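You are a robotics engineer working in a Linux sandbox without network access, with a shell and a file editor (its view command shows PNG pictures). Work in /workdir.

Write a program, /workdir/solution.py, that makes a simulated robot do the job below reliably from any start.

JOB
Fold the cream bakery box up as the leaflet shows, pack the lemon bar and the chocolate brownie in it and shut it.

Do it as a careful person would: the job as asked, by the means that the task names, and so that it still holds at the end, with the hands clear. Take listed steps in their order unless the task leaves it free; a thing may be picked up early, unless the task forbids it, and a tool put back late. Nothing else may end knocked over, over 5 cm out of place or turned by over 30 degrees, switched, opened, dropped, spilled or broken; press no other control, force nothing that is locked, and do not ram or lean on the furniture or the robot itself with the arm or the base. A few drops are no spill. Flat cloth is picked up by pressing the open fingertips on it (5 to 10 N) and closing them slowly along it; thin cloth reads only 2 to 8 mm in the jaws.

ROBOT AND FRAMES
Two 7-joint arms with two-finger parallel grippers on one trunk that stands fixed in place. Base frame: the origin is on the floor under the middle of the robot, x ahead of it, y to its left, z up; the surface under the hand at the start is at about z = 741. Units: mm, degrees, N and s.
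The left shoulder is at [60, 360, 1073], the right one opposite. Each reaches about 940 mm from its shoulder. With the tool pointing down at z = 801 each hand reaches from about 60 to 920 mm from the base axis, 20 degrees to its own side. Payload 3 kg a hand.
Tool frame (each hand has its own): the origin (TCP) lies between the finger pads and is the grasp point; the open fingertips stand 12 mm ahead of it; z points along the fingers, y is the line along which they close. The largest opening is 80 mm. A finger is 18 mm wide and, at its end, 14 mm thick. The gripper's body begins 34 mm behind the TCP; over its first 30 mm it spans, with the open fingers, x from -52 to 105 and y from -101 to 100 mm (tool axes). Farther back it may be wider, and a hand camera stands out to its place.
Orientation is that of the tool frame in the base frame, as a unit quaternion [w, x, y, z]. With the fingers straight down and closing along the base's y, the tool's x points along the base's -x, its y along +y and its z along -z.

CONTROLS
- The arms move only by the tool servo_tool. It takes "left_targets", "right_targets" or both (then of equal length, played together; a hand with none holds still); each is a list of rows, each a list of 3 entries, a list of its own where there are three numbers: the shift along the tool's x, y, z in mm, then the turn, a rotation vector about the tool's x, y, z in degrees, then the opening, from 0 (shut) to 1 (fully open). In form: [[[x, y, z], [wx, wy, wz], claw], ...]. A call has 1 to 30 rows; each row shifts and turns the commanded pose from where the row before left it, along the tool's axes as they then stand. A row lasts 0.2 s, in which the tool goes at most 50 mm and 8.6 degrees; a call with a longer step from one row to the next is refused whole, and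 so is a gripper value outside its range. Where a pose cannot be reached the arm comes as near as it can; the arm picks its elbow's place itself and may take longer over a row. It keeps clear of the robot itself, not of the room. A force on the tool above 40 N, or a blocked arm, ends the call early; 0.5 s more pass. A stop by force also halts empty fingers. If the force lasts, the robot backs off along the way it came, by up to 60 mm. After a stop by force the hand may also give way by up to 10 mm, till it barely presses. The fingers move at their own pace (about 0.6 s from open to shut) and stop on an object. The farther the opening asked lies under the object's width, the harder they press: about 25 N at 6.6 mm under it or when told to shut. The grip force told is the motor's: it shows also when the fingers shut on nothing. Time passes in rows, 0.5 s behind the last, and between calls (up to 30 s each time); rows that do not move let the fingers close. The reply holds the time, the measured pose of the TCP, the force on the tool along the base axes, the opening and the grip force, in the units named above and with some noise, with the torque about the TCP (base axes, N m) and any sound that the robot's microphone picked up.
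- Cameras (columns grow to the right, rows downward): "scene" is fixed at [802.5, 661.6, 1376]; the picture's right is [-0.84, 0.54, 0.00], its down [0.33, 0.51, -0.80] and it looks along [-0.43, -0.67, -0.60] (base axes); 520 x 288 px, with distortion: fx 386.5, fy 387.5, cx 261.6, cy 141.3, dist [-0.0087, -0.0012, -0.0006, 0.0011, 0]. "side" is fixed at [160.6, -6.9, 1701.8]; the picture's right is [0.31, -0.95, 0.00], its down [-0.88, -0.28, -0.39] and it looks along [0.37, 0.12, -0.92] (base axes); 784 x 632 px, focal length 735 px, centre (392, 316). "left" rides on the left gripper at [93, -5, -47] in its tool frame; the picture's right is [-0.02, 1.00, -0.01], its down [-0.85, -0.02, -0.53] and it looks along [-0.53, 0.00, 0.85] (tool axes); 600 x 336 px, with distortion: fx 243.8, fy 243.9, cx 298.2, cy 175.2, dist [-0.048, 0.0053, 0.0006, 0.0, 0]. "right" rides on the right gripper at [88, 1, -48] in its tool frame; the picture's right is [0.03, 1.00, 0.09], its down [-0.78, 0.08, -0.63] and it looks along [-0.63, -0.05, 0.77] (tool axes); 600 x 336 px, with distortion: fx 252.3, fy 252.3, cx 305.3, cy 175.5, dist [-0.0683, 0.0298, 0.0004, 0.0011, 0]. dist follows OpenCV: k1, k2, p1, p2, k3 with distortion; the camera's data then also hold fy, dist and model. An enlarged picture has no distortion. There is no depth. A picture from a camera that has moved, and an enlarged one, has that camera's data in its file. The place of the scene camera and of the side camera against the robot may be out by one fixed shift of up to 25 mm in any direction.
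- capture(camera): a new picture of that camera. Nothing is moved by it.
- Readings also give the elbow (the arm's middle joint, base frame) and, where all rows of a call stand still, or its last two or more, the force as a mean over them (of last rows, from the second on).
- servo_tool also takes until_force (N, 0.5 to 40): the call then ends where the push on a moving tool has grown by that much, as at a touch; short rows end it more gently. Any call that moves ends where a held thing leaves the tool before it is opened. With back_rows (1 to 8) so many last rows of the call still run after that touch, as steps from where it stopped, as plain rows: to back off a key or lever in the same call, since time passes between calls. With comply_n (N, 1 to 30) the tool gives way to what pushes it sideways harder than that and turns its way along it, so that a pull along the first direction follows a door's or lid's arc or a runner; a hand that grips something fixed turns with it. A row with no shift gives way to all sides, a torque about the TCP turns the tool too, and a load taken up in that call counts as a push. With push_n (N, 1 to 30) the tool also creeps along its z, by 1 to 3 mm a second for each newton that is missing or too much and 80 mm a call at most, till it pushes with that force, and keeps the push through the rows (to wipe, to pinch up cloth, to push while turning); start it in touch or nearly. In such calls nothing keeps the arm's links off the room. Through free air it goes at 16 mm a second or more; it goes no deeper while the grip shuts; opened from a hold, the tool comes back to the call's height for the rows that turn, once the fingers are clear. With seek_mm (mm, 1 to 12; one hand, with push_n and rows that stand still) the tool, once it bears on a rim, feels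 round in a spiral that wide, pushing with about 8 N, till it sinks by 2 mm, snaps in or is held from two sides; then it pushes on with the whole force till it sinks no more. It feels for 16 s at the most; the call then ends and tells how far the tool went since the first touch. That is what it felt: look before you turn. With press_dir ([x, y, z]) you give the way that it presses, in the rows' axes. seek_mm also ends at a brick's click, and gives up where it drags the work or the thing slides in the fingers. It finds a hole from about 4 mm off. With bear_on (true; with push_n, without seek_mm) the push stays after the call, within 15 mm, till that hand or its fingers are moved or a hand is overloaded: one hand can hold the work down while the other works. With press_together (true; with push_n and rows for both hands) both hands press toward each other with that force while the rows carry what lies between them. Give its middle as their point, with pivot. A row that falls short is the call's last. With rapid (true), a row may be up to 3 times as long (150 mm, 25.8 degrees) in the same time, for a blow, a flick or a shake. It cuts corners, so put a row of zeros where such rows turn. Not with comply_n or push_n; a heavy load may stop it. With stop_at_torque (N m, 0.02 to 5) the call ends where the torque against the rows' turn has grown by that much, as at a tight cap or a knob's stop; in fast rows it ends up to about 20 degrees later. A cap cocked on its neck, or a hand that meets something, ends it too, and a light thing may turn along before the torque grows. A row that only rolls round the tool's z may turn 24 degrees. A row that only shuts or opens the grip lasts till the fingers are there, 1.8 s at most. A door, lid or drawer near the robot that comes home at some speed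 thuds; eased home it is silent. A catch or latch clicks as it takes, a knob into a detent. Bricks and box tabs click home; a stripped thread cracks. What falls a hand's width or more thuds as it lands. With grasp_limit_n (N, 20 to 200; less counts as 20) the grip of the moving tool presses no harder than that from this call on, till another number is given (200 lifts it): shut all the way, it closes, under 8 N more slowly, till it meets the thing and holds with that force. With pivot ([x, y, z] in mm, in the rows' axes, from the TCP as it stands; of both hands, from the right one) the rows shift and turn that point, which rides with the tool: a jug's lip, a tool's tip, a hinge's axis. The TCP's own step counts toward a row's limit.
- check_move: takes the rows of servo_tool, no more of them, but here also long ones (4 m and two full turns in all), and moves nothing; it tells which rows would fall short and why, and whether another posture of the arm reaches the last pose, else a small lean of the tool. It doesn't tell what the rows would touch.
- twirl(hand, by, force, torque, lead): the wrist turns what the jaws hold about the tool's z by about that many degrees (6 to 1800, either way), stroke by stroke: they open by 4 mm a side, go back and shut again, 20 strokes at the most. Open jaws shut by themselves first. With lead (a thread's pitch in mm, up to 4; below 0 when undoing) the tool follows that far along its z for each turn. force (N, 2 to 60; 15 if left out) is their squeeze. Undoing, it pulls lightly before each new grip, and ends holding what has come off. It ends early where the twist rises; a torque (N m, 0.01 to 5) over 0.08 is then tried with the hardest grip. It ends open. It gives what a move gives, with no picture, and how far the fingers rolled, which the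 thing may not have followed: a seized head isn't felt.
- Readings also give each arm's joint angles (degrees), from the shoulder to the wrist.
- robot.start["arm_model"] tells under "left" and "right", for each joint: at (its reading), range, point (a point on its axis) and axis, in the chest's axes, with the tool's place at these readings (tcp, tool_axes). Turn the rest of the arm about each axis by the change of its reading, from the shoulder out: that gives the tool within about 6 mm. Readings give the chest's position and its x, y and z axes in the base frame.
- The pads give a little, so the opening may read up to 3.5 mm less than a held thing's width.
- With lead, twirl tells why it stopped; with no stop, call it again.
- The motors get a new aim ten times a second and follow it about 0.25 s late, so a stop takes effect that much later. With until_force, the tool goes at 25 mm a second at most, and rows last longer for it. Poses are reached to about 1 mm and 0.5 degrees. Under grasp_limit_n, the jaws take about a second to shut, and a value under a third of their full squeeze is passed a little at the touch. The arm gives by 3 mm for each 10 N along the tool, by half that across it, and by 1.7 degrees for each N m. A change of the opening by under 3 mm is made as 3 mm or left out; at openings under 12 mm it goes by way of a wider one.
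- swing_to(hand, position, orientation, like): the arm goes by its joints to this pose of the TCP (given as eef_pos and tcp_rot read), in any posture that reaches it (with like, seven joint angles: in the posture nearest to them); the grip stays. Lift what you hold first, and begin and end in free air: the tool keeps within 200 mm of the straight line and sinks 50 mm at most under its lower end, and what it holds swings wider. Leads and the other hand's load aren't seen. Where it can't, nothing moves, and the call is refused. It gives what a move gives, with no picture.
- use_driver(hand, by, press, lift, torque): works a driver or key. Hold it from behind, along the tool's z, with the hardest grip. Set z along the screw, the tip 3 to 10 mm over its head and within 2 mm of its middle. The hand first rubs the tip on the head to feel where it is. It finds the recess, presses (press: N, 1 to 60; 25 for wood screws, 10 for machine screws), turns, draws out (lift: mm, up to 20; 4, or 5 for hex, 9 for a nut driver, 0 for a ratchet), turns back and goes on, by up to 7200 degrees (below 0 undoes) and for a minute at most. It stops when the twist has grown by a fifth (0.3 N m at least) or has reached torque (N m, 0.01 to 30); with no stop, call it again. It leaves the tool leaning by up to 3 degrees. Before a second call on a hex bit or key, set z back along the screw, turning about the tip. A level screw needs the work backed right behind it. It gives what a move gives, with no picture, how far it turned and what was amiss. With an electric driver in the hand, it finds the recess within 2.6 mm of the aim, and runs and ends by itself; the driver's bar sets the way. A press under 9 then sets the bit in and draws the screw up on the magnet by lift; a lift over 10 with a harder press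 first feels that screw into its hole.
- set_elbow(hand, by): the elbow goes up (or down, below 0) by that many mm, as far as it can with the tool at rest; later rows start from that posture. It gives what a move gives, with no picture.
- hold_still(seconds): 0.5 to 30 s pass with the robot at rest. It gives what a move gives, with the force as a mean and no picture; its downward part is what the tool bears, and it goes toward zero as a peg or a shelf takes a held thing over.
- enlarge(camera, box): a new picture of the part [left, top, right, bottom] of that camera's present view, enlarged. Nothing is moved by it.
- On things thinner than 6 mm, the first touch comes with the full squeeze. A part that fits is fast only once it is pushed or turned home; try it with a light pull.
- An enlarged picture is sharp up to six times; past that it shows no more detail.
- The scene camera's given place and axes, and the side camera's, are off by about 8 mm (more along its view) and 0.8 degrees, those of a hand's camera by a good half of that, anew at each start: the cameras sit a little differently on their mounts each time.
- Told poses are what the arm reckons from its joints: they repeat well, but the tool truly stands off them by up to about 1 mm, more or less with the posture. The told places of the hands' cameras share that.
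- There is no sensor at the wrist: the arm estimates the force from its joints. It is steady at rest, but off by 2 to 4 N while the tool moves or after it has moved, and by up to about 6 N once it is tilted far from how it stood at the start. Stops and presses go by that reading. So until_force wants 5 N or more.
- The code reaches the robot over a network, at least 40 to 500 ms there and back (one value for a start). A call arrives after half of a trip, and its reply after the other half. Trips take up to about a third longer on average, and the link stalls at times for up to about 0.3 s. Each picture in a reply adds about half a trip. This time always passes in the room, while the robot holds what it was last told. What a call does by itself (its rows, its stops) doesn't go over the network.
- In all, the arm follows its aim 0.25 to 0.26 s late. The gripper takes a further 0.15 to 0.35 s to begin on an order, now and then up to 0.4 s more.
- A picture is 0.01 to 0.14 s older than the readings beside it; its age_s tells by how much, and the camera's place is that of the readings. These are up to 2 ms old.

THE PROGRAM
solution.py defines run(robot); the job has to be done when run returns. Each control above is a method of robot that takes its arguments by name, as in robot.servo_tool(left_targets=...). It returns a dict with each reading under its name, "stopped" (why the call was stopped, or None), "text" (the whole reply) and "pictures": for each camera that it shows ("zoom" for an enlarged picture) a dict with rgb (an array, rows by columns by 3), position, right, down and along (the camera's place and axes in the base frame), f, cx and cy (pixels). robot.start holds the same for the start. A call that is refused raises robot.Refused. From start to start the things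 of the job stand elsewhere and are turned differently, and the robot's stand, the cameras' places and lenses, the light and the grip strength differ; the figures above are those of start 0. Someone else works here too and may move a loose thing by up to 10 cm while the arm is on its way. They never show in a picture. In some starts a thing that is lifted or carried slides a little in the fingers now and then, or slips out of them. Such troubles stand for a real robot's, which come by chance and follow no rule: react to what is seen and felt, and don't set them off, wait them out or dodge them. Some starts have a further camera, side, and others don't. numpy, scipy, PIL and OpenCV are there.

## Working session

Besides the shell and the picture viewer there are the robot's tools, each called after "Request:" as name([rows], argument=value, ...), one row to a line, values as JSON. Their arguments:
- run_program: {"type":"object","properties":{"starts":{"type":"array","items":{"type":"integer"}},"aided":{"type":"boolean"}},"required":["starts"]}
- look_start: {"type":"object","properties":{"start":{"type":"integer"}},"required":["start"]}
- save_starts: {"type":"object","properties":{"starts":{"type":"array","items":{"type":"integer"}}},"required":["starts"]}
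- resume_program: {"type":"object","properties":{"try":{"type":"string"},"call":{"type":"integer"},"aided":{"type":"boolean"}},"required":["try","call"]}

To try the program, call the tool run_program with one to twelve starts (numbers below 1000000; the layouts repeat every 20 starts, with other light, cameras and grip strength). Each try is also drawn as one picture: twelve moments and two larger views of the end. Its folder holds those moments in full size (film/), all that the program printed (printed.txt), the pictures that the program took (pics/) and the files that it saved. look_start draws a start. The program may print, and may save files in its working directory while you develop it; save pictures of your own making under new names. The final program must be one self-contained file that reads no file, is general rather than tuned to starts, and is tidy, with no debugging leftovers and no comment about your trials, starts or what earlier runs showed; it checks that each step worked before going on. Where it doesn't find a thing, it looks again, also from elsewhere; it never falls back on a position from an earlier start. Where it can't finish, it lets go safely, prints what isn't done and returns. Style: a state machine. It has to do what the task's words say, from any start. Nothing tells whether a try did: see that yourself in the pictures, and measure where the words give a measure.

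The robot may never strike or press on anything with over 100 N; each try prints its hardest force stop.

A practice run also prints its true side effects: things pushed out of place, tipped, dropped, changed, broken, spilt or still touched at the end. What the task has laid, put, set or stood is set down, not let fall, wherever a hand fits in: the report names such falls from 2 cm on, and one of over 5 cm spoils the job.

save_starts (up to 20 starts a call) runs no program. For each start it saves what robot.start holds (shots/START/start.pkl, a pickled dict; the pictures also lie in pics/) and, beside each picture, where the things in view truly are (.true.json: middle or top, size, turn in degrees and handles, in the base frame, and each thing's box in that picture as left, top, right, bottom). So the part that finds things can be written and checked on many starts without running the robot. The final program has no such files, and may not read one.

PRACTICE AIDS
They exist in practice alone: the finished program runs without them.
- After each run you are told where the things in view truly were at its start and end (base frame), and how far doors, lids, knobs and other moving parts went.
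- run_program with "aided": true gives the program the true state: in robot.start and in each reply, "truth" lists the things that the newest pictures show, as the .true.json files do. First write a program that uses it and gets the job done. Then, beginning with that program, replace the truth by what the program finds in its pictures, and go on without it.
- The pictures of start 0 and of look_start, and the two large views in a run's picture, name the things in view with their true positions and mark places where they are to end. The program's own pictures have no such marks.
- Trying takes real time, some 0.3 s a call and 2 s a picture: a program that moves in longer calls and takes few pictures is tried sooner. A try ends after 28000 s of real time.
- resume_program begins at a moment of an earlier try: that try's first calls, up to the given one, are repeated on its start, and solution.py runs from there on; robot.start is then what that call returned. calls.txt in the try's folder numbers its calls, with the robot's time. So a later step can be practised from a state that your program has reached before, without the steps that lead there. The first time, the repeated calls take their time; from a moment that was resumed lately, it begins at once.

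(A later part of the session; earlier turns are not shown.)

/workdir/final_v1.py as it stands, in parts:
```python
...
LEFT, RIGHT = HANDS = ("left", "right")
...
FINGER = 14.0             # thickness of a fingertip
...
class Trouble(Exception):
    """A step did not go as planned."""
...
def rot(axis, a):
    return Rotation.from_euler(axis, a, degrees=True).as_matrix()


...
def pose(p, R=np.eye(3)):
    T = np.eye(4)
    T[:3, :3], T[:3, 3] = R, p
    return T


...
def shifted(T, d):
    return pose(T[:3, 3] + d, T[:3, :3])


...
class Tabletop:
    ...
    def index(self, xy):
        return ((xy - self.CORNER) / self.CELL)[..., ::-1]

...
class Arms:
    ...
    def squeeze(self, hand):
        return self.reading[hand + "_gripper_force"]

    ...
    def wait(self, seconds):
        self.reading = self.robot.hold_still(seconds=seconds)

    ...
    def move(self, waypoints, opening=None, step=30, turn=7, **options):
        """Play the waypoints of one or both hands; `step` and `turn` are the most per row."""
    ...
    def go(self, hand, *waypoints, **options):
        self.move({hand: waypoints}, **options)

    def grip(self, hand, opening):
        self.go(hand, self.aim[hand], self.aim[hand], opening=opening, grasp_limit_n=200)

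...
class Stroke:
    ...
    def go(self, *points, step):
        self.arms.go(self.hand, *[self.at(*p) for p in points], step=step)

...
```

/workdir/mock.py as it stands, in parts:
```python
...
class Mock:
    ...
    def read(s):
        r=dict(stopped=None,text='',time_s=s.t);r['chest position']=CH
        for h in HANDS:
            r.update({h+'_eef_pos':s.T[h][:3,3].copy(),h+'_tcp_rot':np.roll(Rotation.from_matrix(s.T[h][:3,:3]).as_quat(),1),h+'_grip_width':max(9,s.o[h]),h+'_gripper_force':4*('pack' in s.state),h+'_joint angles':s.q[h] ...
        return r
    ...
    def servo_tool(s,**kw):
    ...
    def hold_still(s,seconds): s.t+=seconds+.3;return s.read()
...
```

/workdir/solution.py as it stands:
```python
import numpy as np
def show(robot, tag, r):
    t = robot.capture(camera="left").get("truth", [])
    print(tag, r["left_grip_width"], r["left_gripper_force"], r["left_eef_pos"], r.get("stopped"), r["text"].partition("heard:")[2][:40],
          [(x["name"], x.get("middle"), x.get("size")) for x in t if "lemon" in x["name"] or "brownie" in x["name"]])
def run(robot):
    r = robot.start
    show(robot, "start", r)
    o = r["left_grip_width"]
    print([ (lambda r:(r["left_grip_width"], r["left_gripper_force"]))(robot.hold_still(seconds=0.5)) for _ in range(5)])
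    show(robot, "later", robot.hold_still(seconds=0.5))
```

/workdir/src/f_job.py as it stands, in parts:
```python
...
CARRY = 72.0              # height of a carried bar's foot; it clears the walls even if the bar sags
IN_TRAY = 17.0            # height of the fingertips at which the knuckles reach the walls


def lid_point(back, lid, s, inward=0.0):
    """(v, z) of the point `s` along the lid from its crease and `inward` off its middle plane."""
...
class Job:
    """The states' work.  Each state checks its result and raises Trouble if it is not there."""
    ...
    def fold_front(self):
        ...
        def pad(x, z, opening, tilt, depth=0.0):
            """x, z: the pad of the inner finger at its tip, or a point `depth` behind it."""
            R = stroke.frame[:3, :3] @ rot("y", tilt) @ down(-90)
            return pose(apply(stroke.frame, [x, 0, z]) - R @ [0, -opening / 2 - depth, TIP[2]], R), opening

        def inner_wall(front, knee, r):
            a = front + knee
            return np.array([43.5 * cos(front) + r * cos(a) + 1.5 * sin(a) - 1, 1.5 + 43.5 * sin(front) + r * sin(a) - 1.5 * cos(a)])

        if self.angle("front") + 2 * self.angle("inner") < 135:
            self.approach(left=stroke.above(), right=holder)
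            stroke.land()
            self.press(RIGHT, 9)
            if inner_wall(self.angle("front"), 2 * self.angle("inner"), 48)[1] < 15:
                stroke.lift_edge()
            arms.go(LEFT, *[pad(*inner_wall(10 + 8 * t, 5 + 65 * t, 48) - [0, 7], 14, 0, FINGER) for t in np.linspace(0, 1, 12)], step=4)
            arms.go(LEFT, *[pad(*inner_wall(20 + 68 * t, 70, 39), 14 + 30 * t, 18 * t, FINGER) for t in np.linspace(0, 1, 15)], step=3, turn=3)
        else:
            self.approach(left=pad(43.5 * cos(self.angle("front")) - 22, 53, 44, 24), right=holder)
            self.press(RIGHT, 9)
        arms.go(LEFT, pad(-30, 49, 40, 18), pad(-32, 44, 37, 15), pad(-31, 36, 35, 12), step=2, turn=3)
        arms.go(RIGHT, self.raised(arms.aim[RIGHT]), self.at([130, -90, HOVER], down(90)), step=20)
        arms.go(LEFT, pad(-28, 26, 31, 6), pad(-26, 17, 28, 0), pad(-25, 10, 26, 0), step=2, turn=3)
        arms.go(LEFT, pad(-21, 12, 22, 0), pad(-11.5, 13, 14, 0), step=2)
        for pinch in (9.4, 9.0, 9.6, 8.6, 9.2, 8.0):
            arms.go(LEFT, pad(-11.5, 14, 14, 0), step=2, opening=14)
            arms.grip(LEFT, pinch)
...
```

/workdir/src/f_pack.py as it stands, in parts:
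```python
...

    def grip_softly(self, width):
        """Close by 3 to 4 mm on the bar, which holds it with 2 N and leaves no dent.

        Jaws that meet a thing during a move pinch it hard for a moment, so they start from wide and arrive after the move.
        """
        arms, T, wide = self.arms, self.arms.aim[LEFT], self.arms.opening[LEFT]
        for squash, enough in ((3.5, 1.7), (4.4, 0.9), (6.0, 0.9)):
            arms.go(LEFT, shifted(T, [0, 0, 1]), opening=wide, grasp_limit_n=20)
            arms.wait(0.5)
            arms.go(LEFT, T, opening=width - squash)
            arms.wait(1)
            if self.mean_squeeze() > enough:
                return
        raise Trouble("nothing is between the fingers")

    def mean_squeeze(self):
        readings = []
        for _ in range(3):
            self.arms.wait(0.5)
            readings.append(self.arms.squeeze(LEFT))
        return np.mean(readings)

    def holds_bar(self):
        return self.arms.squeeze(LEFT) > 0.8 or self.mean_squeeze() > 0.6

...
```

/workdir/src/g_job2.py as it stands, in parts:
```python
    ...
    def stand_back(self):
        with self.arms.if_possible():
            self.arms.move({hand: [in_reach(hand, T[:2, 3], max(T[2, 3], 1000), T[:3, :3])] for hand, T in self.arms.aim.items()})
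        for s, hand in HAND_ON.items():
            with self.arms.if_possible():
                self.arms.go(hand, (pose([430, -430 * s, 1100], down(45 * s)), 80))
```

Request:
resume_program(try="081_start104", call=385, aided=true)

```text
start 104: the program ran to its end; ended at 762 s after 8 calls; force stops 0; side effects: brownie bar is still touched; picture: runs/085_start104/film.png
truly, at the start (base frame, mm): cream bakery box middle [657.0, -197.0, 734.0], turned -168.0 degrees; lemon bar middle [627.0, 179.0, 756.0], turned -96.0 degrees; cream bakery box inside top [658.0, -199.0, 735.0], turned -168.0 degrees; chocolate brownie middle [561.0, 142.0, 756.0], turned 98.0 degrees; cream bakery box right back ear middle [577.0, -314.0, 734.0], turned to 0.0 degrees (shut 90.0, open 0.0); cream bakery box right side middle [556.0, -219.0, 734.0], turned to 0.0 degrees (shut 90.0, open 0.0); cream bakery box back wall middle [678.0, -293.0, 734.0], turned to -0.0 degrees (shut 90.0, open 0.0); cream bakery box right lid wing middle [607.0, -406.0, 734.0], turned to 0.0 degrees (shut 90.0, open 0.0); cream bakery box right front ear middle [535.0, -121.0, 734.0], turned to -0.0 degrees (shut 90.0, open 0.0); cream bakery box lid middle [698.0, -384.0, 734.0], turned to 0.0 degrees (shut 90.0, open 0.0); cream bakery box front wall middle [636.0, -101.0, 734.0], turned to -0.0 degrees (shut 90.0, open 0.0); cream bakery box wall top middle [631.0, -77.0, 734.0], turned to -0.0 degrees (shut 90.0, open 0.0); serving board middle [591.0, 163.0, 737.0], turned -49.0 degrees; cream bakery box left back ear middle [778.0, -270.0, 734.0], turned to 0.0 degrees (shut 90.0, open 0.0); cream bakery box left side middle [758.0, -175.0, 734.0], turned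 to 0.0 degrees (shut 90.0, open 0.0); cream bakery box inner wall middle [626.0, -53.0, 734.0], turned to 0.0 degrees (shut 90.0, open 0.0)
truly, at the end (base frame, mm): cream bakery box middle [642.0, -60.0, 734.0], turned 128.0 degrees; lemon bar middle [618.0, -33.0, 749.0], turned -142.0 degrees; cream bakery box inside top [641.0, -61.0, 735.0], turned 128.0 degrees; chocolate brownie middle [562.0, 142.0, 756.0], turned 99.0 degrees; serving board middle [591.0, 163.0, 737.0], turned -49.0 degrees; cream bakery box right side middle [592.0, 5.0, 756.0], turned to 88.6 degrees (shut 90.0, open 0.0); cream bakery box right front ear middle [667.0, 28.0, 756.0], turned to 89.6 degrees (shut 90.0, open 0.0); cream bakery box right back ear middle [548.0, -60.0, 756.0], turned to 85.4 degrees (shut 90.0, open 0.0); cream bakery box inner wall middle [698.0, -17.0, 757.0], turned to 98.2 degrees (shut 90.0, open 0.0); cream bakery box front wall middle [703.0, -13.0, 756.0], turned to 89.4 degrees (shut 90.0, open 0.0); cream bakery box wall top middle [701.0, -15.0, 778.0], turned to 80.7 degrees (shut 90.0, open 0.0); cream bakery box left lid wing middle [541.0, -246.0, 747.0], turned to 55.3 degrees (shut 90.0, open 0.0); cream bakery box back wall middle [564.0, -120.0, 734.0], turned to 0.0 degrees (shut 90.0, open 0.0); cream bakery box left front ear middle [734.0, -59.0, 756.0], turned to 89.6 degrees (shut 90.0, open 0.0); cream bakery box left back ear middle [618.0, -152.0, 756.0], turned to 84.5 degrees (shut 90.0, open 0.0); cream bakery box right lid wing middle [435.0, -109.0, 747.0], turned to 51.8 degrees (shut 90.0, open 0.0)
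truly, parts that move: cream bakery box right back ear turns from 90 (shut) to 0 (open) degrees: 0 at the start, -22.3 to 164.2 on the way, 85.4 at the end; cream bakery box right side turns from 90 (shut) to 0 (open) degrees: 0 at the start, 0 to 143.9 on the way, 88.6 at the end; cream bakery box back wall turns from 90 (shut) to 0 (open) degrees: -0 at the start, -0 to -0 on the way, 0 at the end; cream bakery box right lid wing turns from 90 (shut) to 0 (open) degrees: 0 at the start, 0 to 98 on the way, 51.8 at the end; cream bakery box right front ear turns from 90 (shut) to 0 (open) degrees: -0 at the start, -22.3 to 164.6 on the way, 89.6 at the end; cream bakery box lid turns from 90 (shut) to 0 (open) degrees: 0 at the start, 0 to 0.1 on the way, -0 at the end; cream bakery box front wall turns from 90 (shut) to 0 (open) degrees: -0 at the start, -0.1 to 90.9 on the way, 89.4 at the end; cream bakery box wall top turns from 90 (shut) to 0 (open) degrees: -0 at the start, -0.1 to 93.4 on the way, 80.7 at the end
start 42.2 1.3 [561.7, 142.1, 762.1] None  [('lemon bar', None, [98.0, 47.0, 28.0]), ('chocolate brownie', None, [98.0, 47.0, 28.0])]
[(42.2, 2.2), (42.2, 1.5), (42.2, 0.5), (42.2, 1.3), (42.2, 2.0)]
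later 42.2 1.3 [561.8, 142.1, 762.1] None  [('lemon bar', None, [98.0, 47.0, 28.0]), ('chocolate brownie', None, [98.0, 47.0, 28.0])]
```

```bash
cd /workdir && cp solution.py probe1.py && cp final_v1.py solution.py
```

```text
(no output)
```

```bash
cd /workdir && cat > solution.py <<'E'
import numpy as np
def run(robot):
    Z = [0, 0, 0]
    def trial(tag, wide, rows, **kw):
        out = []
        for _ in range(4):
            robot.servo_tool(left_targets=[[Z, Z, wide / 80]] * 2, grasp_limit_n=20)
            t = robot.hold_still(seconds=0.5)["time_s"]
            try:
                r = robot.servo_tool(left_targets=rows, **kw)
            except robot.Refused as e:
                print(tag, "refused", str(e)[:100]); return
            h = robot.hold_still(seconds=1)
            out.append(f'{r["time_s"]-t:.1f}s {r["left_grip_width"]}>{h["left_grip_width"]}{"!" if r["stopped"] else ""}')
            back = [[(-np.array(a)).tolist(), (-np.array(b)).tolist(), 1] for a, b, _ in rows[::-1]]
            if not r["stopped"]:
                robot.servo_tool(left_targets=back)
        print(tag, " | ".join(out))
    robot.servo_tool(left_targets=[[[0, 0, -30], Z, 1]] * 2)
    o = 43 / 80
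    trial("base74", 74, [[[0, 0, 1], Z, o]])
    trial("base80", 80, [[[0, 0, 1], Z, o]])
    trial("5mm", 80, [[[0, 0, 5], Z, o]])
    trial("20mm", 80, [[[0, 0, 20], Z, o]])
    trial("turn", 80, [[Z, [0, 0, 3], o]])
    trial("rapid", 80, [[[0, 0, 1], Z, o]], rapid=True)
    trial("limit", 80, [[[0, 0, 1], Z, o]], grasp_limit_n=20)
    trial("limit5", 80, [[[0, 0, 1], Z, o]], grasp_limit_n=5)
    trial("nolimit", 80, [[[0, 0, 1], Z, o]], grasp_limit_n=200)
    trial("until10", 80, [[[0, 0, 1], Z, o]], until_force=10)
    trial("comply", 80, [[[0, 0, 1], Z, o]], comply_n=30)
    trial("torque", 80, [[Z, [0, 0, 3], o]], stop_at_torque=3)
    trial("two", 80, [[[0, 0, 4], Z, 1], [[0, 0, 4], Z, o]])
E
```

```text
(no output)
```

Request:
resume_program(try="081_start104", call=370)

```text
start 104: the program ran to its end; ended at 1060 s after 261 calls; force stops 0; side effects: none; picture: runs/086_start104/film.png
truly, at the start (base frame, mm): cream bakery box middle [657.0, -197.0, 734.0], turned -168.0 degrees; lemon bar middle [627.0, 179.0, 756.0], turned -96.0 degrees; cream bakery box inside top [658.0, -199.0, 735.0], turned -168.0 degrees; chocolate brownie middle [561.0, 142.0, 756.0], turned 98.0 degrees; cream bakery box right back ear middle [577.0, -314.0, 734.0], turned to 0.0 degrees (shut 90.0, open 0.0); cream bakery box right side middle [556.0, -219.0, 734.0], turned to 0.0 degrees (shut 90.0, open 0.0); cream bakery box back wall middle [678.0, -293.0, 734.0], turned to -0.0 degrees (shut 90.0, open 0.0); cream bakery box right lid wing middle [607.0, -406.0, 734.0], turned to 0.0 degrees (shut 90.0, open 0.0); cream bakery box right front ear middle [535.0, -121.0, 734.0], turned to -0.0 degrees (shut 90.0, open 0.0); cream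 bakery box lid middle [698.0, -384.0, 734.0], turned to 0.0 degrees (shut 90.0, open 0.0); cream bakery box front wall middle [636.0, -101.0, 734.0], turned to -0.0 degrees (shut 90.0, open 0.0); cream bakery box wall top middle [631.0, -77.0, 734.0], turned to -0.0 degrees (shut 90.0, open 0.0); serving board middle [591.0, 163.0, 737.0], turned -49.0 degrees; cream bakery box left back ear middle [778.0, -270.0, 734.0], turned to 0.0 degrees (shut 90.0, open 0.0); cream bakery box left side middle [758.0, -175.0, 734.0], turned to 0.0 degrees (shut 90.0, open 0.0); cream bakery box inner wall middle [626.0, -53.0, 734.0], turned to 0.0 degrees (shut 90.0, open 0.0)
truly, at the end (base frame, mm): cream bakery box middle [642.0, -60.0, 734.0], turned 128.0 degrees; lemon bar middle [618.0, -33.0, 749.0], turned -142.0 degrees; cream bakery box inside top [641.0, -61.0, 735.0], turned 128.0 degrees; chocolate brownie middle [561.0, 142.0, 756.0], turned 98.0 degrees; serving board middle [591.0, 163.0, 737.0], turned -49.0 degrees; cream bakery box right side middle [592.0, 5.0, 756.0], turned to 88.6 degrees (shut 90.0, open 0.0); cream bakery box right front ear middle [667.0, 28.0, 756.0], turned to 89.6 degrees (shut 90.0, open 0.0); cream bakery box wall top middle [701.0, -15.0, 778.0], turned to 80.7 degrees (shut 90.0, open 0.0); cream bakery box right back ear middle [548.0, -60.0, 756.0], turned to 85.4 degrees (shut 90.0, open 0.0); cream bakery box inner wall middle [698.0, -17.0, 757.0], turned to 98.2 degrees (shut 90.0, open 0.0); cream bakery box front wall middle [703.0, -13.0, 756.0], turned to 89.4 degrees (shut 90.0, open 0.0); cream bakery box left lid wing middle [541.0, -246.0, 747.0], turned to 55.3 degrees (shut 90.0, open 0.0); cream bakery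 box left back ear middle [618.0, -152.0, 756.0], turned to 84.5 degrees (shut 90.0, open 0.0); cream bakery box left front ear middle [734.0, -59.0, 756.0], turned to 89.6 degrees (shut 90.0, open 0.0); cream bakery box left side middle [692.0, -125.0, 756.0], turned to 88.6 degrees (shut 90.0, open 0.0); cream bakery box back wall middle [564.0, -120.0, 734.0], turned to 0.0 degrees (shut 90.0, open 0.0)
truly, parts that move: cream bakery box right back ear turns from 90 (shut) to 0 (open) degrees: 0 at the start, -22.3 to 164.2 on the way, 85.4 at the end; cream bakery box right side turns from 90 (shut) to 0 (open) degrees: 0 at the start, 0 to 143.9 on the way, 88.6 at the end; cream bakery box back wall turns from 90 (shut) to 0 (open) degrees: -0 at the start, -0 to -0 on the way, 0 at the end; cream bakery box right lid wing turns from 90 (shut) to 0 (open) degrees: 0 at the start, 0 to 98 on the way, 51.8 at the end; cream bakery box right front ear turns from 90 (shut) to 0 (open) degrees: -0 at the start, -22.3 to 164.6 on the way, 89.6 at the end; cream bakery box lid turns from 90 (shut) to 0 (open) degrees: 0 at the start, 0 to 0.1 on the way, -0 at the end; cream bakery box front wall turns from 90 (shut) to 0 (open) degrees: -0 at the start, -0.1 to 90.9 on the way, 89.4 at the end; cream bakery box wall top turns from 90 (shut) to 0 (open) degrees: -0 at the start, -0.1 to 93.4 on the way, 80.7 at the end
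base74 1.3s 49.9>42.0 | 1.3s 55.0>42.0 | 1.2s 51.8>42.5 | 1.3s 54.5>44.4
base80 1.3s 54.7>44.6 | 1.2s 55.2>42.2 | 1.3s 58.8>42.0 | 1.3s 55.2>42.2
5mm 1.3s 60.0>42.0 | 1.2s 55.2>42.0 | 1.3s 60.0>42.0 | 1.3s 60.0>42.0
20mm 1.3s 55.2>42.0 | 1.2s 60.0>42.0 | 1.3s 60.0>45.1 | 1.4s 55.0>42.0
turn 1.3s 60.0>42.0 | 1.3s 60.0>42.0 | 1.3s 65.5>42.5 | 1.3s 54.7>44.6
rapid 1.3s 54.7>44.6 | 1.2s 56.4>44.6 | 1.3s 54.7>44.6 | 1.3s 59.5>44.6
limit 1.2s 59.5>44.6 | 1.3s 55.9>42.2 | 1.3s 55.0>42.0 | 1.3s 55.2>42.0
limit5 1.3s 55.2>42.2 | 1.2s 60.0>42.0 | 1.3s 55.0>42.0 | 1.3s 55.0>42.0
nolimit 1.3s 43.0>43.0 | 1.3s 43.0>43.0 | 1.3s 43.0>43.0 | 1.3s 43.0>43.0
until10 1.3s 60.0>42.0 | 1.2s 60.0>42.0 | 1.3s 60.0>42.0 | 1.3s 55.7>42.5
comply 1.3s 54.7>44.6 | 1.2s 59.8>44.9 | 1.3s 55.4>44.9 | 1.4s 64.8>41.8
torque 1.2s 59.8>41.8 | 1.3s 55.0>42.0 | 1.3s 60.0>42.0 | 1.3s 55.2>42.2
two 1.4s 55.2>42.0 | 1.5s 55.2>42.0 | 1.6s 50.2>42.2 | 1.5s 60.0>42.0
```

```bash
cd /workdir && cp solution.py probe2.py && cp final_v1.py solution.py
```

```text
(no output)
```

```bash
cd /workdir && cat > solution.py <<'E'
import numpy as np
def run(robot):
    Z = [0, 0, 0]
    print("start", robot.start["left_grip_width"])
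    def trial(wide, order):
        robot.servo_tool(left_targets=[[[0, 0, -1], Z, wide / 80]], grasp_limit_n=20)
        w = robot.hold_still(seconds=0.5)["left_grip_width"]
        r = robot.servo_tool(left_targets=[[[0, 0, 1], Z, order / 80]])
        hs = [robot.hold_still(seconds=0.5) for _ in range(11)]
        print(f'[{w}>{order}] {r["left_grip_width"]}@{r["left_gripper_force"]} {hs[0]["left_grip_width"]}@{hs[0]["left_gripper_force"]} -> {hs[-1]["left_grip_width"]}@{np.mean([h["left_gripper_force"] for h in hs[1:]]):.1f}', r["stopped"] or "")
    for a in [(80, 45), (79, 44), (78, 43), (78, 43), (78, 43), (77.3, 42.3), (77.3, 42.3), (78, 43), (73.4, 42.9), (73.4, 42.9), (73.4, 42.9), (78, 43), (73.4, 42), (78, 43), (73.4, 42), (73.4, 42), (78, 43)]:
        trial(*a)
E
```

```text
(no output)
```

Request:
resume_program(try="081_start104", call=371)

```text
start 104: the program ran to its end; ended at 1002 s after 238 calls; force stops 0; side effects: brownie bar is still touched; picture: runs/087_start104/film.png
truly, at the start (base frame, mm): cream bakery box middle [657.0, -197.0, 734.0], turned -168.0 degrees; lemon bar middle [627.0, 179.0, 756.0], turned -96.0 degrees; cream bakery box inside top [658.0, -199.0, 735.0], turned -168.0 degrees; chocolate brownie middle [561.0, 142.0, 756.0], turned 98.0 degrees; cream bakery box right back ear middle [577.0, -314.0, 734.0], turned to 0.0 degrees (shut 90.0, open 0.0); cream bakery box right side middle [556.0, -219.0, 734.0], turned to 0.0 degrees (shut 90.0, open 0.0); cream bakery box back wall middle [678.0, -293.0, 734.0], turned to -0.0 degrees (shut 90.0, open 0.0); cream bakery box right lid wing middle [607.0, -406.0, 734.0], turned to 0.0 degrees (shut 90.0, open 0.0); cream bakery box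 right front ear middle [535.0, -121.0, 734.0], turned to -0.0 degrees (shut 90.0, open 0.0); cream bakery box lid middle [698.0, -384.0, 734.0], turned to 0.0 degrees (shut 90.0, open 0.0); cream bakery box front wall middle [636.0, -101.0, 734.0], turned to -0.0 degrees (shut 90.0, open 0.0); cream bakery box wall top middle [631.0, -77.0, 734.0], turned to -0.0 degrees (shut 90.0, open 0.0); serving board middle [591.0, 163.0, 737.0], turned -49.0 degrees; cream bakery box left back ear middle [778.0, -270.0, 734.0], turned to 0.0 degrees (shut 90.0, open 0.0); cream bakery box left side middle [758.0, -175.0, 734.0], turned to 0.0 degrees (shut 90.0, open 0.0); cream bakery box inner wall middle [626.0, -53.0, 734.0], turned to 0.0 degrees (shut 90.0, open 0.0)
truly, at the end (base frame, mm): cream bakery box middle [642.0, -60.0, 734.0], turned 128.0 degrees; lemon bar middle [618.0, -33.0, 749.0], turned -142.0 degrees; cream bakery box inside top [641.0, -61.0, 735.0], turned 128.0 degrees; chocolate brownie middle [562.0, 143.0, 756.0], turned 99.0 degrees; serving board middle [591.0, 164.0, 737.0], turned -49.0 degrees; cream bakery box right side middle [592.0, 5.0, 756.0], turned to 88.6 degrees (shut 90.0, open 0.0); cream bakery box right front ear middle [667.0, 28.0, 756.0], turned to 89.6 degrees (shut 90.0, open 0.0); cream bakery box right back ear middle [548.0, -60.0, 756.0], turned to 85.4 degrees (shut 90.0, open 0.0); cream bakery box inner wall middle [698.0, -17.0, 757.0], turned to 98.2 degrees (shut 90.0, open 0.0); cream bakery box front wall middle [703.0, -13.0, 756.0], turned to 89.4 degrees (shut 90.0, open 0.0); cream bakery box wall top middle [701.0, -15.0, 778.0], turned to 80.7 degrees (shut 90.0, open 0.0); cream bakery box left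 lid wing middle [541.0, -246.0, 747.0], turned to 55.3 degrees (shut 90.0, open 0.0); cream bakery box back wall middle [564.0, -120.0, 734.0], turned to 0.0 degrees (shut 90.0, open 0.0); cream bakery box left back ear middle [618.0, -152.0, 756.0], turned to 84.5 degrees (shut 90.0, open 0.0); cream bakery box right lid wing middle [435.0, -109.0, 747.0], turned to 51.8 degrees (shut 90.0, open 0.0); cream bakery box left side middle [692.0, -125.0, 756.0], turned to 88.6 degrees (shut 90.0, open 0.0)
truly, parts that move: cream bakery box right back ear turns from 90 (shut) to 0 (open) degrees: 0 at the start, 0 to 85.4 on the way, 85.4 at the end; cream bakery box right side turns from 90 (shut) to 0 (open) degrees: 0 at the start, 0 to 88.6 on the way, 88.6 at the end; cream bakery box back wall turns from 90 (shut) to 0 (open) degrees: -0 at the start, -0 to -0 on the way, 0 at the end; cream bakery box right lid wing turns from 90 (shut) to 0 (open) degrees: 0 at the start, 0 to 51.8 on the way, 51.8 at the end; cream bakery box right front ear turns from 90 (shut) to 0 (open) degrees: -0 at the start, -0 to 89.6 on the way, 89.6 at the end; cream bakery box lid turns from 90 (shut) to 0 (open) degrees: 0 at the start, 0 to 0 on the way, 0 at the end; cream bakery box front wall turns from 90 (shut) to 0 (open) degrees: -0 at the start, -0 to 89.4 on the way, 89.4 at the end; cream bakery box wall top turns from 90 (shut) to 0 (open) degrees: -0 at the start, -0 to 80.7 on the way, 80.7 at the end
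start 74.9
[79.9>45] 55.0@0.0 43.4@1.7 -> 43.7@1.8 
[78.7>44] 53.8@0.0 43.9@1.6 -> 43.9@1.4 
[78.0>43] 57.8@0.0 43.4@1.9 -> 43.4@1.9 
[78.5>43] 54.0@0.0 42.2@2.7 -> 42.5@2.7 
[78.5>43] 58.3@0.1 42.0@2.3 -> 42.0@3.0 
[77.0>42.3] 52.6@0.0 41.8@2.9 -> 41.8@3.1 
[77.8>42.3] 53.5@0.1 41.8@2.8 -> 41.8@3.2 
[77.8>43] 57.8@0.1 43.2@1.6 -> 43.2@2.0 
[73.2>42.9] 53.3@0.1 42.7@2.6 -> 42.7@2.3 
[73.7>42.9] 50.4@0.0 42.0@2.9 -> 42.0@3.2 
[73.9>42.9] 52.3@0.1 42.0@2.7 -> 42.0@2.9 
[78.0>43] 58.3@0.1 36.2@12.3 -> 43.0@2.5 
[73.9>42] 49.0@0.0 41.0@2.5 -> 41.0@2.4 
[78.0>43] 58.1@0.0 41.5@2.1 -> 41.5@1.9 
[73.7>42] 48.5@0.1 35.0@11.2 -> 41.8@1.3 
[73.9>42] 53.8@0.0 41.3@1.2 -> 41.3@1.4 
[78.5>43] 58.3@0.0 41.3@1.3 -> 41.3@1.6
```

```bash
cd /workdir && cp solution.py probe3.py && cp final_v1.py solution.py
```

```text
(no output)
```

```bash
cd /workdir && cat > probe4.py <<'E'
import numpy as np
VARIANTS = [(29.3, 20), (28.3, 20), (9.3, 20), (4.9, 20), (27.4, 20), (7, 28), (7, 200), (30, 200), (31, 20)]
Q, N, W0 = 4.3, 14, 47.0
def run(robot):
    Z = [0, 0, 0]
    W = W0
    for T, L in VARIANTS:
        out, dents = [], 0
        for _ in range(N):
            order = W - Q
            robot.servo_tool(left_targets=[[[0, 0, -1], Z, min(80, order + T) / 80]], grasp_limit_n=200)
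            w = robot.hold_still(seconds=0.5)["left_grip_width"]
            r = robot.servo_tool(left_targets=[[[0, 0, 1], Z, order / 80]], grasp_limit_n=L)
            hs = [r] + [robot.hold_still(seconds=0.5) for _ in range(9)]
            ws = [h["left_grip_width"] for h in hs]
            F = np.mean([h["left_gripper_force"] for h in hs[2:] if h["left_gripper_force"] < 6])
            end = np.median(ws[2:])
            now = end + F / 0.72 + 0.9
            tag = "o" * (min(ws) < order - 3) + "!" * bool(r["stopped"])
            if now < W - 1:
                tag += f"D{W - now:.1f}"; W = now; dents += 1
            out.append(f"{end - order:+.1f}@{F:.1f}{tag}")
            if dents == 2:
                break
        print(T, L, f"W{W:.1f}", " ".join(out))
E
sed -i 's/"o" \* (min(ws) < order - 3)/"o" * int(min(ws) < order - 3)/' probe4.py; cp probe4.py solution.py
```

```text
(no output)
```

Request:
resume_program(try="081_start104", call=371)

```text
start 104: the program ran to its end; ended at 2277 s after 1380 calls; force stops 0; side effects: brownie bar broken; brownie bar is still touched; picture: runs/088_start104/film.png
truly, at the start (base frame, mm): cream bakery box middle [657.0, -197.0, 734.0], turned -168.0 degrees; lemon bar middle [627.0, 179.0, 756.0], turned -96.0 degrees; cream bakery box inside top [658.0, -199.0, 735.0], turned -168.0 degrees; chocolate brownie middle [561.0, 142.0, 756.0], turned 98.0 degrees; cream bakery box right back ear middle [577.0, -314.0, 734.0], turned to 0.0 degrees (shut 90.0, open 0.0); cream bakery box right side middle [556.0, -219.0, 734.0], turned to 0.0 degrees (shut 90.0, open 0.0); cream bakery box back wall middle [678.0, -293.0, 734.0], turned to -0.0 degrees (shut 90.0, open 0.0); cream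 bakery box right lid wing middle [607.0, -406.0, 734.0], turned to 0.0 degrees (shut 90.0, open 0.0); cream bakery box right front ear middle [535.0, -121.0, 734.0], turned to -0.0 degrees (shut 90.0, open 0.0); cream bakery box lid middle [698.0, -384.0, 734.0], turned to 0.0 degrees (shut 90.0, open 0.0); cream bakery box front wall middle [636.0, -101.0, 734.0], turned to -0.0 degrees (shut 90.0, open 0.0); cream bakery box wall top middle [631.0, -77.0, 734.0], turned to -0.0 degrees (shut 90.0, open 0.0); serving board middle [591.0, 163.0, 737.0], turned -49.0 degrees; cream bakery box left back ear middle [778.0, -270.0, 734.0], turned to 0.0 degrees (shut 90.0, open 0.0); cream bakery box left side middle [758.0, -175.0, 734.0], turned to 0.0 degrees (shut 90.0, open 0.0); cream bakery box inner wall middle [626.0, -53.0, 734.0], turned to 0.0 degrees (shut 90.0, open 0.0)
truly, at the end (base frame, mm): cream bakery box middle [642.0, -60.0, 734.0], turned 128.0 degrees; lemon bar middle [618.0, -33.0, 749.0], turned -142.0 degrees; cream bakery box inside top [641.0, -61.0, 735.0], turned 128.0 degrees; chocolate brownie middle [559.0, 149.0, 756.0], turned 99.0 degrees; serving board middle [592.0, 164.0, 737.0], turned -50.0 degrees; cream bakery box right side middle [592.0, 5.0, 756.0], turned to 88.6 degrees (shut 90.0, open 0.0); cream bakery box right front ear middle [667.0, 28.0, 756.0], turned to 89.6 degrees (shut 90.0, open 0.0); cream bakery box right back ear middle [548.0, -60.0, 756.0], turned to 85.4 degrees (shut 90.0, open 0.0); cream bakery box wall top middle [701.0, -15.0, 778.0], turned to 80.7 degrees (shut 90.0, open 0.0); cream bakery box inner wall middle [698.0, -17.0, 757.0], turned to 98.2 degrees (shut 90.0, open 0.0); cream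 bakery box front wall middle [703.0, -13.0, 756.0], turned to 89.4 degrees (shut 90.0, open 0.0); cream bakery box left lid wing middle [541.0, -246.0, 747.0], turned to 55.3 degrees (shut 90.0, open 0.0); cream bakery box back wall middle [564.0, -120.0, 734.0], turned to 0.0 degrees (shut 90.0, open 0.0); cream bakery box left back ear middle [618.0, -152.0, 756.0], turned to 84.5 degrees (shut 90.0, open 0.0); cream bakery box right lid wing middle [435.0, -109.0, 747.0], turned to 51.8 degrees (shut 90.0, open 0.0); cream bakery box left side middle [692.0, -125.0, 756.0], turned to 88.6 degrees (shut 90.0, open 0.0)
truly, parts that move: cream bakery box right back ear turns from 90 (shut) to 0 (open) degrees: 0 at the start, 0 to 85.4 on the way, 85.4 at the end; cream bakery box right side turns from 90 (shut) to 0 (open) degrees: 0 at the start, 0 to 88.6 on the way, 88.6 at the end; cream bakery box back wall turns from 90 (shut) to 0 (open) degrees: -0 at the start, -0 to -0 on the way, 0 at the end; cream bakery box right lid wing turns from 90 (shut) to 0 (open) degrees: 0 at the start, 0 to 51.8 on the way, 51.8 at the end; cream bakery box right front ear turns from 90 (shut) to 0 (open) degrees: -0 at the start, -0 to 89.6 on the way, 89.6 at the end; cream bakery box lid turns from 90 (shut) to 0 (open) degrees: 0 at the start, 0 to 0 on the way, 0 at the end; cream bakery box front wall turns from 90 (shut) to 0 (open) degrees: -0 at the start, -0 to 89.4 on the way, 89.4 at the end; cream bakery box wall top turns from 90 (shut) to 0 (open) degrees: -0 at the start, -0 to 80.7 on the way, 80.7 at the end
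29.3 20 W43.6 -0.7@3.0 -0.2@2.3 +0.0@1.3oD1.6 +0.2@1.8 -0.1@1.2oD1.7
28.3 20 W43.6 -0.9@3.4 -0.7@2.9 -0.4@3.0 +0.3@2.0 -0.4@2.8 -0.4@2.7 +0.3@2.1 -0.6@3.1 -0.4@3.0 -0.4@2.8 +0.3@2.4 -0.4@2.6 -0.4@2.7 -0.4@2.8
9.3 20 W41.0 +0.3@2.2 -0.2@2.6! +0.5@2.0 +0.1@2.1! -0.2@2.6! +0.5@2.0 +0.3@1.2o!D1.4 +0.3@2.3 +0.3@2.5 +0.3@2.5 +0.3@2.5 +0.3@1.4o!D1.2
4.9 20 W41.0 +0.3@2.5! +0.6@2.8o! +0.3@3.1 -0.2@3.3! +0.5@3.3 -0.2@3.4! +0.7@3.6 +0.5@2.7 +0.5@3.4 -0.1@3.3! +0.7@3.5 +0.4@2.8 -0.3@3.4! +0.3@2.9
27.4 20 W39.8 -0.6@3.3 +0.5@2.7 -0.7@2.7 +0.3@1.9 -0.7@2.4 -0.7@2.1D1.2 -0.7@3.3 -0.2@2.9 -0.5@3.3 -0.7@3.5 -0.7@3.5 -0.7@3.5 -0.7@3.3 -0.7@3.6
7 28 W39.8 +0.3@2.0o! -0.5@2.4! -0.0@3.3! -0.2@3.6! +0.5@3.4 +0.5@3.2o! +0.5@2.6o! +0.5@3.2 +0.7@3.2! +0.5@3.2 +0.5@3.4 -0.7@3.5! -0.7@3.3! -0.0@3.2!
7 200 W38.8 +0.5@2.8 +0.5@3.1 -0.0@3.6! -0.5@2.2! -0.2@2.1! +0.5@2.5 -0.5@2.4! -0.0@1.9o! -0.2@2.2! +0.5@2.3 -0.9@2.3!D1.1 -0.7@3.4! +0.3@2.0o! -0.2@2.2!
30 200 W38.8 +0.3@2.2 -0.9@2.9! -0.9@2.7! -0.4@2.7! +0.3@2.2 -0.7@2.8! -0.7@2.6! -0.7@2.8! -0.2@2.3! +0.3@2.2 -0.7@2.9! -0.7@2.6! -0.2@2.5! +0.3@2.0
31 20 W38.8 -0.7@2.8 -0.7@2.7 -0.7@2.8 -0.9@3.1 -0.7@2.8 -0.7@2.7 -0.7@3.0 -0.7@2.6 -1.4@3.4 -1.1@3.2 +0.3@1.9 -0.9@2.8 -0.7@2.8 -0.7@2.9
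```

```bash
cd /workdir && cp final_v1.py solution.py; for s in 87 97; do grep -n "grip_softly" runs/080_start$s/log.txt | head -2 | cut -c1-160; done
```

```text
278:313 servo grip_softly:7<take_bar:17 L(-262,92,30) e(0.1,-0.2,0.2) F(1,0,0) w76.0/75.8/0.0 
279:314 hold_ wait:1<grip_softly:8 
311:352 servo grip_softly:7<take_bar:17 L(-261,71,30) e(-0.4,0.1,-0.3) F(0,3,0) w79.6/78.2/0.0 
312:353 hold_ wait:1<grip_softly:8 
```

```bash
cd /workdir && python3 - <<'E'
p='src/f_pack.py'; s=open(p).read()
a=s.index('    def grip_softly'); b=s.index('    def holds_bar')
s=s[:a]+'''    def grip_softly(self, width):
        """Close by about 4 mm on the bar, which holds it with 2 to 3 N.

        Jaws that meet a thing during a move pinch it hard for a moment, so they start from wide and arrive after the move.
        They come to rest up to a millimetre off their order, so a weak hold is opened and made again.
        """
        arms, T, wide = self.arms, self.arms.aim[LEFT], self.arms.opening[LEFT]
        for squash, enough in CLOSINGS:
            arms.go(LEFT, shifted(T, [0, 0, 1]), opening=wide, grasp_limit_n=20)
            arms.wait(0.5)
            arms.go(LEFT, T, opening=width - squash)
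            arms.wait(1.5)
            if self.steady_squeeze() > enough:
                return
        raise Trouble("nothing is between the fingers")

    def steady_squeeze(self):
        readings = []
        for _ in range(7):
            self.arms.wait(0.5)
            readings.append(self.arms.squeeze(LEFT))
        return np.mean(sorted(readings)[1:-1])

'''+s[b:].replace('mean_squeeze','steady_squeeze')
open(p,'w').write(s)
p='src/f_job.py'; s=open(p).read()
s=s.replace('''IN_TRAY = 17.0            # height of the fingertips at which the knuckles reach the walls
''','''IN_TRAY = 17.0            # height of the fingertips at which the knuckles reach the walls
# Closings on a bar, in the order of trying: how far under its width, and the squeeze that will do.
CLOSINGS = ((3.5, 2.1), (3.7, 2.1), (4.0, 2.1), (4.3, 2.1), (4.3, 2.0), (4.3, 1.9), (4.3, 1.7), (4.3, 0.9), (6.0, 0.9))
''')
s=s.replace('''            arms.go(LEFT, *[pad(*inner_wall(10 + 8 * t, 5 + 65 * t, 48) - [0, 7], 14, 0, FINGER) for t in np.linspace(0, 1, 12)], step=4)
''','''            arms.go(LEFT, *[pad(*inner_wall(10 + 8 * t, 5 + 65 * t, 48) - [0, 7], 14, 0, FINGER)
                            for t in np.linspace(0, 1, 12)], step=4)
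''').replace('''            arms.go(LEFT, *[pad(*inner_wall(20 + 68 * t, 70, 39), 14 + 30 * t, 18 * t, FINGER) for t in np.linspace(0, 1, 15)], step=3, turn=3)
''','''            arms.go(LEFT, *[pad(*inner_wall(20 + 68 * t, 70, 39), 14 + 30 * t, 18 * t, FINGER)
                            for t in np.linspace(0, 1, 15)], step=3, turn=3)
''')
open(p,'w').write(s)
p='src/g_job2.py'; s=open(p).read()
s=s.replace('''T[:3, :3])] for hand, T in self.arms.aim.items()})''','''T[:3, :3])]
                            for hand, T in self.arms.aim.items()})''')
open(p,'w').write(s)
E
cat src/*.py > final_v2.py && python3 -m py_compile final_v2.py && diff final_v1.py final_v2.py | grep -c '^[<>]'; cat > probe5.py <<'E'

def run(robot):
    job = Job(robot); arms = job.arms
    T0, wide = arms.aim[LEFT].copy(), arms.opening[LEFT]
    width = wide - 27.5
    log = []
    inner = job.steady_squeeze
    def logged():
        f = inner(); log.append(f"{arms.width(LEFT)}@{f:.1f}"); return f
    job.steady_squeeze = logged
    def bar():
        for x in robot.capture(camera="left")["truth"]:
            if NAME in x["name"]:
                return np.array([v for k, v in x.items() if isinstance(v, list) and len(v) == 3 and k != "size"][0])
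        return np.zeros(3)
    for n in range(16):
        log.clear()
        p0 = bar()
        job.grip_softly(width)
        up = shifted(T0, [0, 0, 24])
        arms.go(LEFT, up, step=8)
        arms.go(LEFT, shifted(up, [0, 48, 0]) @ pose([0, 0, 0], rot("z", 16)), up, shifted(up, [0, 48, 0]), up, step=12, turn=4)
        arms.wait(1)
        print(n, " ".join(log), "slid", round(24 - (bar() - p0)[2], 1))
        arms.go(LEFT, shifted(T0, [0, 0, 4]), step=4)
        arms.grip(LEFT, wide)
        T0[:2, 3] += (bar() - p0)[:2].clip(-15, 15)
        arms.go(LEFT, T0, step=4)
NAME = "brownie"
E
cat final_v2.py probe5.py > solution.py
```

```text
28
```

Request:
resume_program(try="081_start104", call=371, aided=true)

```text
start 104: the program crashed; ended at 1146 s after 335 calls; force stops 1, the hardest at 40 N; side effects: brownie bar is still touched; picture: runs/089_start104/film.png
truly, at the start (base frame, mm): cream bakery box middle [657.0, -197.0, 734.0], turned -168.0 degrees; lemon bar middle [627.0, 179.0, 756.0], turned -96.0 degrees; cream bakery box inside top [658.0, -199.0, 735.0], turned -168.0 degrees; chocolate brownie middle [561.0, 142.0, 756.0], turned 98.0 degrees; cream bakery box right back ear middle [577.0, -314.0, 734.0], turned to 0.0 degrees (shut 90.0, open 0.0); cream bakery box right side middle [556.0, -219.0, 734.0], turned to 0.0 degrees (shut 90.0, open 0.0); cream bakery box back wall middle [678.0, -293.0, 734.0], turned to -0.0 degrees (shut 90.0, open 0.0); cream bakery box right lid wing middle [607.0, -406.0, 734.0], turned to 0.0 degrees (shut 90.0, open 0.0); cream bakery box right front ear middle [535.0, -121.0, 734.0], turned to -0.0 degrees (shut 90.0, open 0.0); cream bakery box lid middle [698.0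, -384.0, 734.0], turned to 0.0 degrees (shut 90.0, open 0.0); cream bakery box front wall middle [636.0, -101.0, 734.0], turned to -0.0 degrees (shut 90.0, open 0.0); cream bakery box wall top middle [631.0, -77.0, 734.0], turned to -0.0 degrees (shut 90.0, open 0.0); serving board middle [591.0, 163.0, 737.0], turned -49.0 degrees; cream bakery box left back ear middle [778.0, -270.0, 734.0], turned to 0.0 degrees (shut 90.0, open 0.0); cream bakery box left side middle [758.0, -175.0, 734.0], turned to 0.0 degrees (shut 90.0, open 0.0); cream bakery box inner wall middle [626.0, -53.0, 734.0], turned to 0.0 degrees (shut 90.0, open 0.0)
truly, at the end (base frame, mm): cream bakery box middle [642.0, -60.0, 734.0], turned 128.0 degrees; lemon bar middle [618.0, -33.0, 749.0], turned -142.0 degrees; cream bakery box inside top [641.0, -61.0, 735.0], turned 128.0 degrees; chocolate brownie middle [571.0, 143.0, 752.0], turned 99.0 degrees; serving board middle [591.0, 164.0, 737.0], turned -49.0 degrees; cream bakery box right side middle [592.0, 5.0, 756.0], turned to 88.6 degrees (shut 90.0, open 0.0); cream bakery box right back ear middle [548.0, -60.0, 756.0], turned to 85.4 degrees (shut 90.0, open 0.0); cream bakery box wall top middle [701.0, -15.0, 778.0], turned to 80.7 degrees (shut 90.0, open 0.0); cream bakery box inner wall middle [698.0, -17.0, 757.0], turned to 98.2 degrees (shut 90.0, open 0.0); cream bakery box front wall middle [703.0, -13.0, 756.0], turned to 89.4 degrees (shut 90.0, open 0.0); cream bakery box left lid wing middle [541.0, -246.0, 747.0], turned to 55.3 degrees (shut 90.0, open 0.0); cream bakery box back wall middle [564.0, -120.0, 734.0], turned to 0.0 degrees (shut 90.0, open 0.0); cream bakery box left back ear middle [618.0,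 -152.0, 756.0], turned to 84.5 degrees (shut 90.0, open 0.0); cream bakery box right lid wing middle [435.0, -109.0, 747.0], turned to 51.8 degrees (shut 90.0, open 0.0); cream bakery box left side middle [692.0, -125.0, 756.0], turned to 88.6 degrees (shut 90.0, open 0.0); cream bakery box lid middle [491.0, -176.0, 734.0], turned to -0.0 degrees (shut 90.0, open 0.0)
truly, parts that move: cream bakery box right back ear turns from 90 (shut) to 0 (open) degrees: 0 at the start, 0 to 85.4 on the way, 85.4 at the end; cream bakery box right side turns from 90 (shut) to 0 (open) degrees: 0 at the start, 0 to 88.6 on the way, 88.6 at the end; cream bakery box back wall turns from 90 (shut) to 0 (open) degrees: -0 at the start, -0 to -0 on the way, 0 at the end; cream bakery box right lid wing turns from 90 (shut) to 0 (open) degrees: 0 at the start, 0 to 51.8 on the way, 51.8 at the end; cream bakery box right front ear turns from 90 (shut) to 0 (open) degrees: -0 at the start, -0 to 89.6 on the way, 89.6 at the end; cream bakery box lid turns from 90 (shut) to 0 (open) degrees: 0 at the start, 0 to 0 on the way, -0 at the end; cream bakery box front wall turns from 90 (shut) to 0 (open) degrees: -0 at the start, -0 to 89.4 on the way, 89.4 at the end; cream bakery box wall top turns from 90 (shut) to 0 (open) degrees: -0 at the start, -0 to 80.7 on the way, 80.7 at the end
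0 43.7@1.7 42.7@2.3 slid 1.0
1 43.2@2.1 42.5@2.3 slid 2.0
2 43.4@1.8 42.7@2.2 slid 1.0
3 43.4@1.7 42.7@2.4 slid 3.0
4 43.2@2.2 slid 1.0
5 43.7@1.9 43.9@0.8 42.7@1.5 42.7@1.4 42.5@1.7 42.5@1.6 42.7@1.6 42.5@1.7 slid 2.0
6 42.5@1.6 42.5@1.6 42.7@1.6 42.7@1.6 42.7@1.5 42.5@1.7 42.5@1.7 42.7@1.7 slid 24.0
Traceback (most recent call last):
  File "solution.py", line 1421, in run
    arms.go(LEFT, shifted(T0, [0, 0, 4]), step=4)
    ~~~~~~~^^^^^^^^^^^^^^^^^^^^^^^^^^^^^^^^^^^^^^
  File "solution.py", line 713, in go
    self.move({hand: waypoints}, **options)
    ~~~~~~~~~^^^^^^^^^^^^^^^^^^^^^^^^^^^^^^
  File "solution.py", line 706, in move
    raise Bump("a hand met something")
<run_path>.Bump: a hand met something
```

```bash
cd /workdir && cp final_v1.py solution.py
```

```text
(no output)
```

```bash
cd /workdir && cat > probe6.py <<'E'
import numpy as np
def run(robot):
    Z = [0, 0, 0]
    top = min(robot.start["left_grip_width"], 78.2)
    order = top - 27 - 3.5
    def close(wide, order, n):
        robot.servo_tool(left_targets=[[[0, 0, -1], Z, wide / 80]], grasp_limit_n=20)
        robot.hold_still(seconds=0.5)
        r = robot.servo_tool(left_targets=[[[0, 0, 1], Z, order / 80]])
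        hs = [r] + [robot.hold_still(seconds=0.5) for _ in range(n)]
        ws = [h["left_grip_width"] for h in hs]
        return ws[-1] - order, np.mean([h["left_gripper_force"] for h in hs[2:]]), min(ws) < order - 3
    robot.servo_tool(left_targets=[[[0, 0, -20], Z, top / 80]] * 2)
    wides = top - np.arange(0, 4.6, 0.5)
    air = np.array([[close(w, order, 2)[0] for _ in range(3)] for w in wides])
    print("order", order, " | ".join(f"{w - order:.1f}:" + ",".join(f"{x:+.1f}" for x in a) for w, a in zip(wides, air)))
    robot.servo_tool(left_targets=[[Z, Z, top / 80]] * 3)
    robot.servo_tool(left_targets=[[[0, 0, 5], Z, top / 80]] * 8)
    for aim, n in ((-0.7, 50), (1.0, 35)):
        wide = wides[abs(air - aim).mean(1).argmin()]
        res = np.array([close(wide, order, 4) for _ in range(n)])
        print(f"T {wide - order:.1f} overshoots at", np.flatnonzero(res[:, 2]), "end pct", np.percentile(res[:, 0], [0, 20, 50, 80, 100]).round(1),
              "F by fives", res[:, 1].reshape(-1, 5).mean(1).round(1), "E", (res[:, 0] + res[:, 1] / 0.72).reshape(-1, 5).mean(1).round(1))
E
cp probe6.py solution.py
```

```text
(no output)
```

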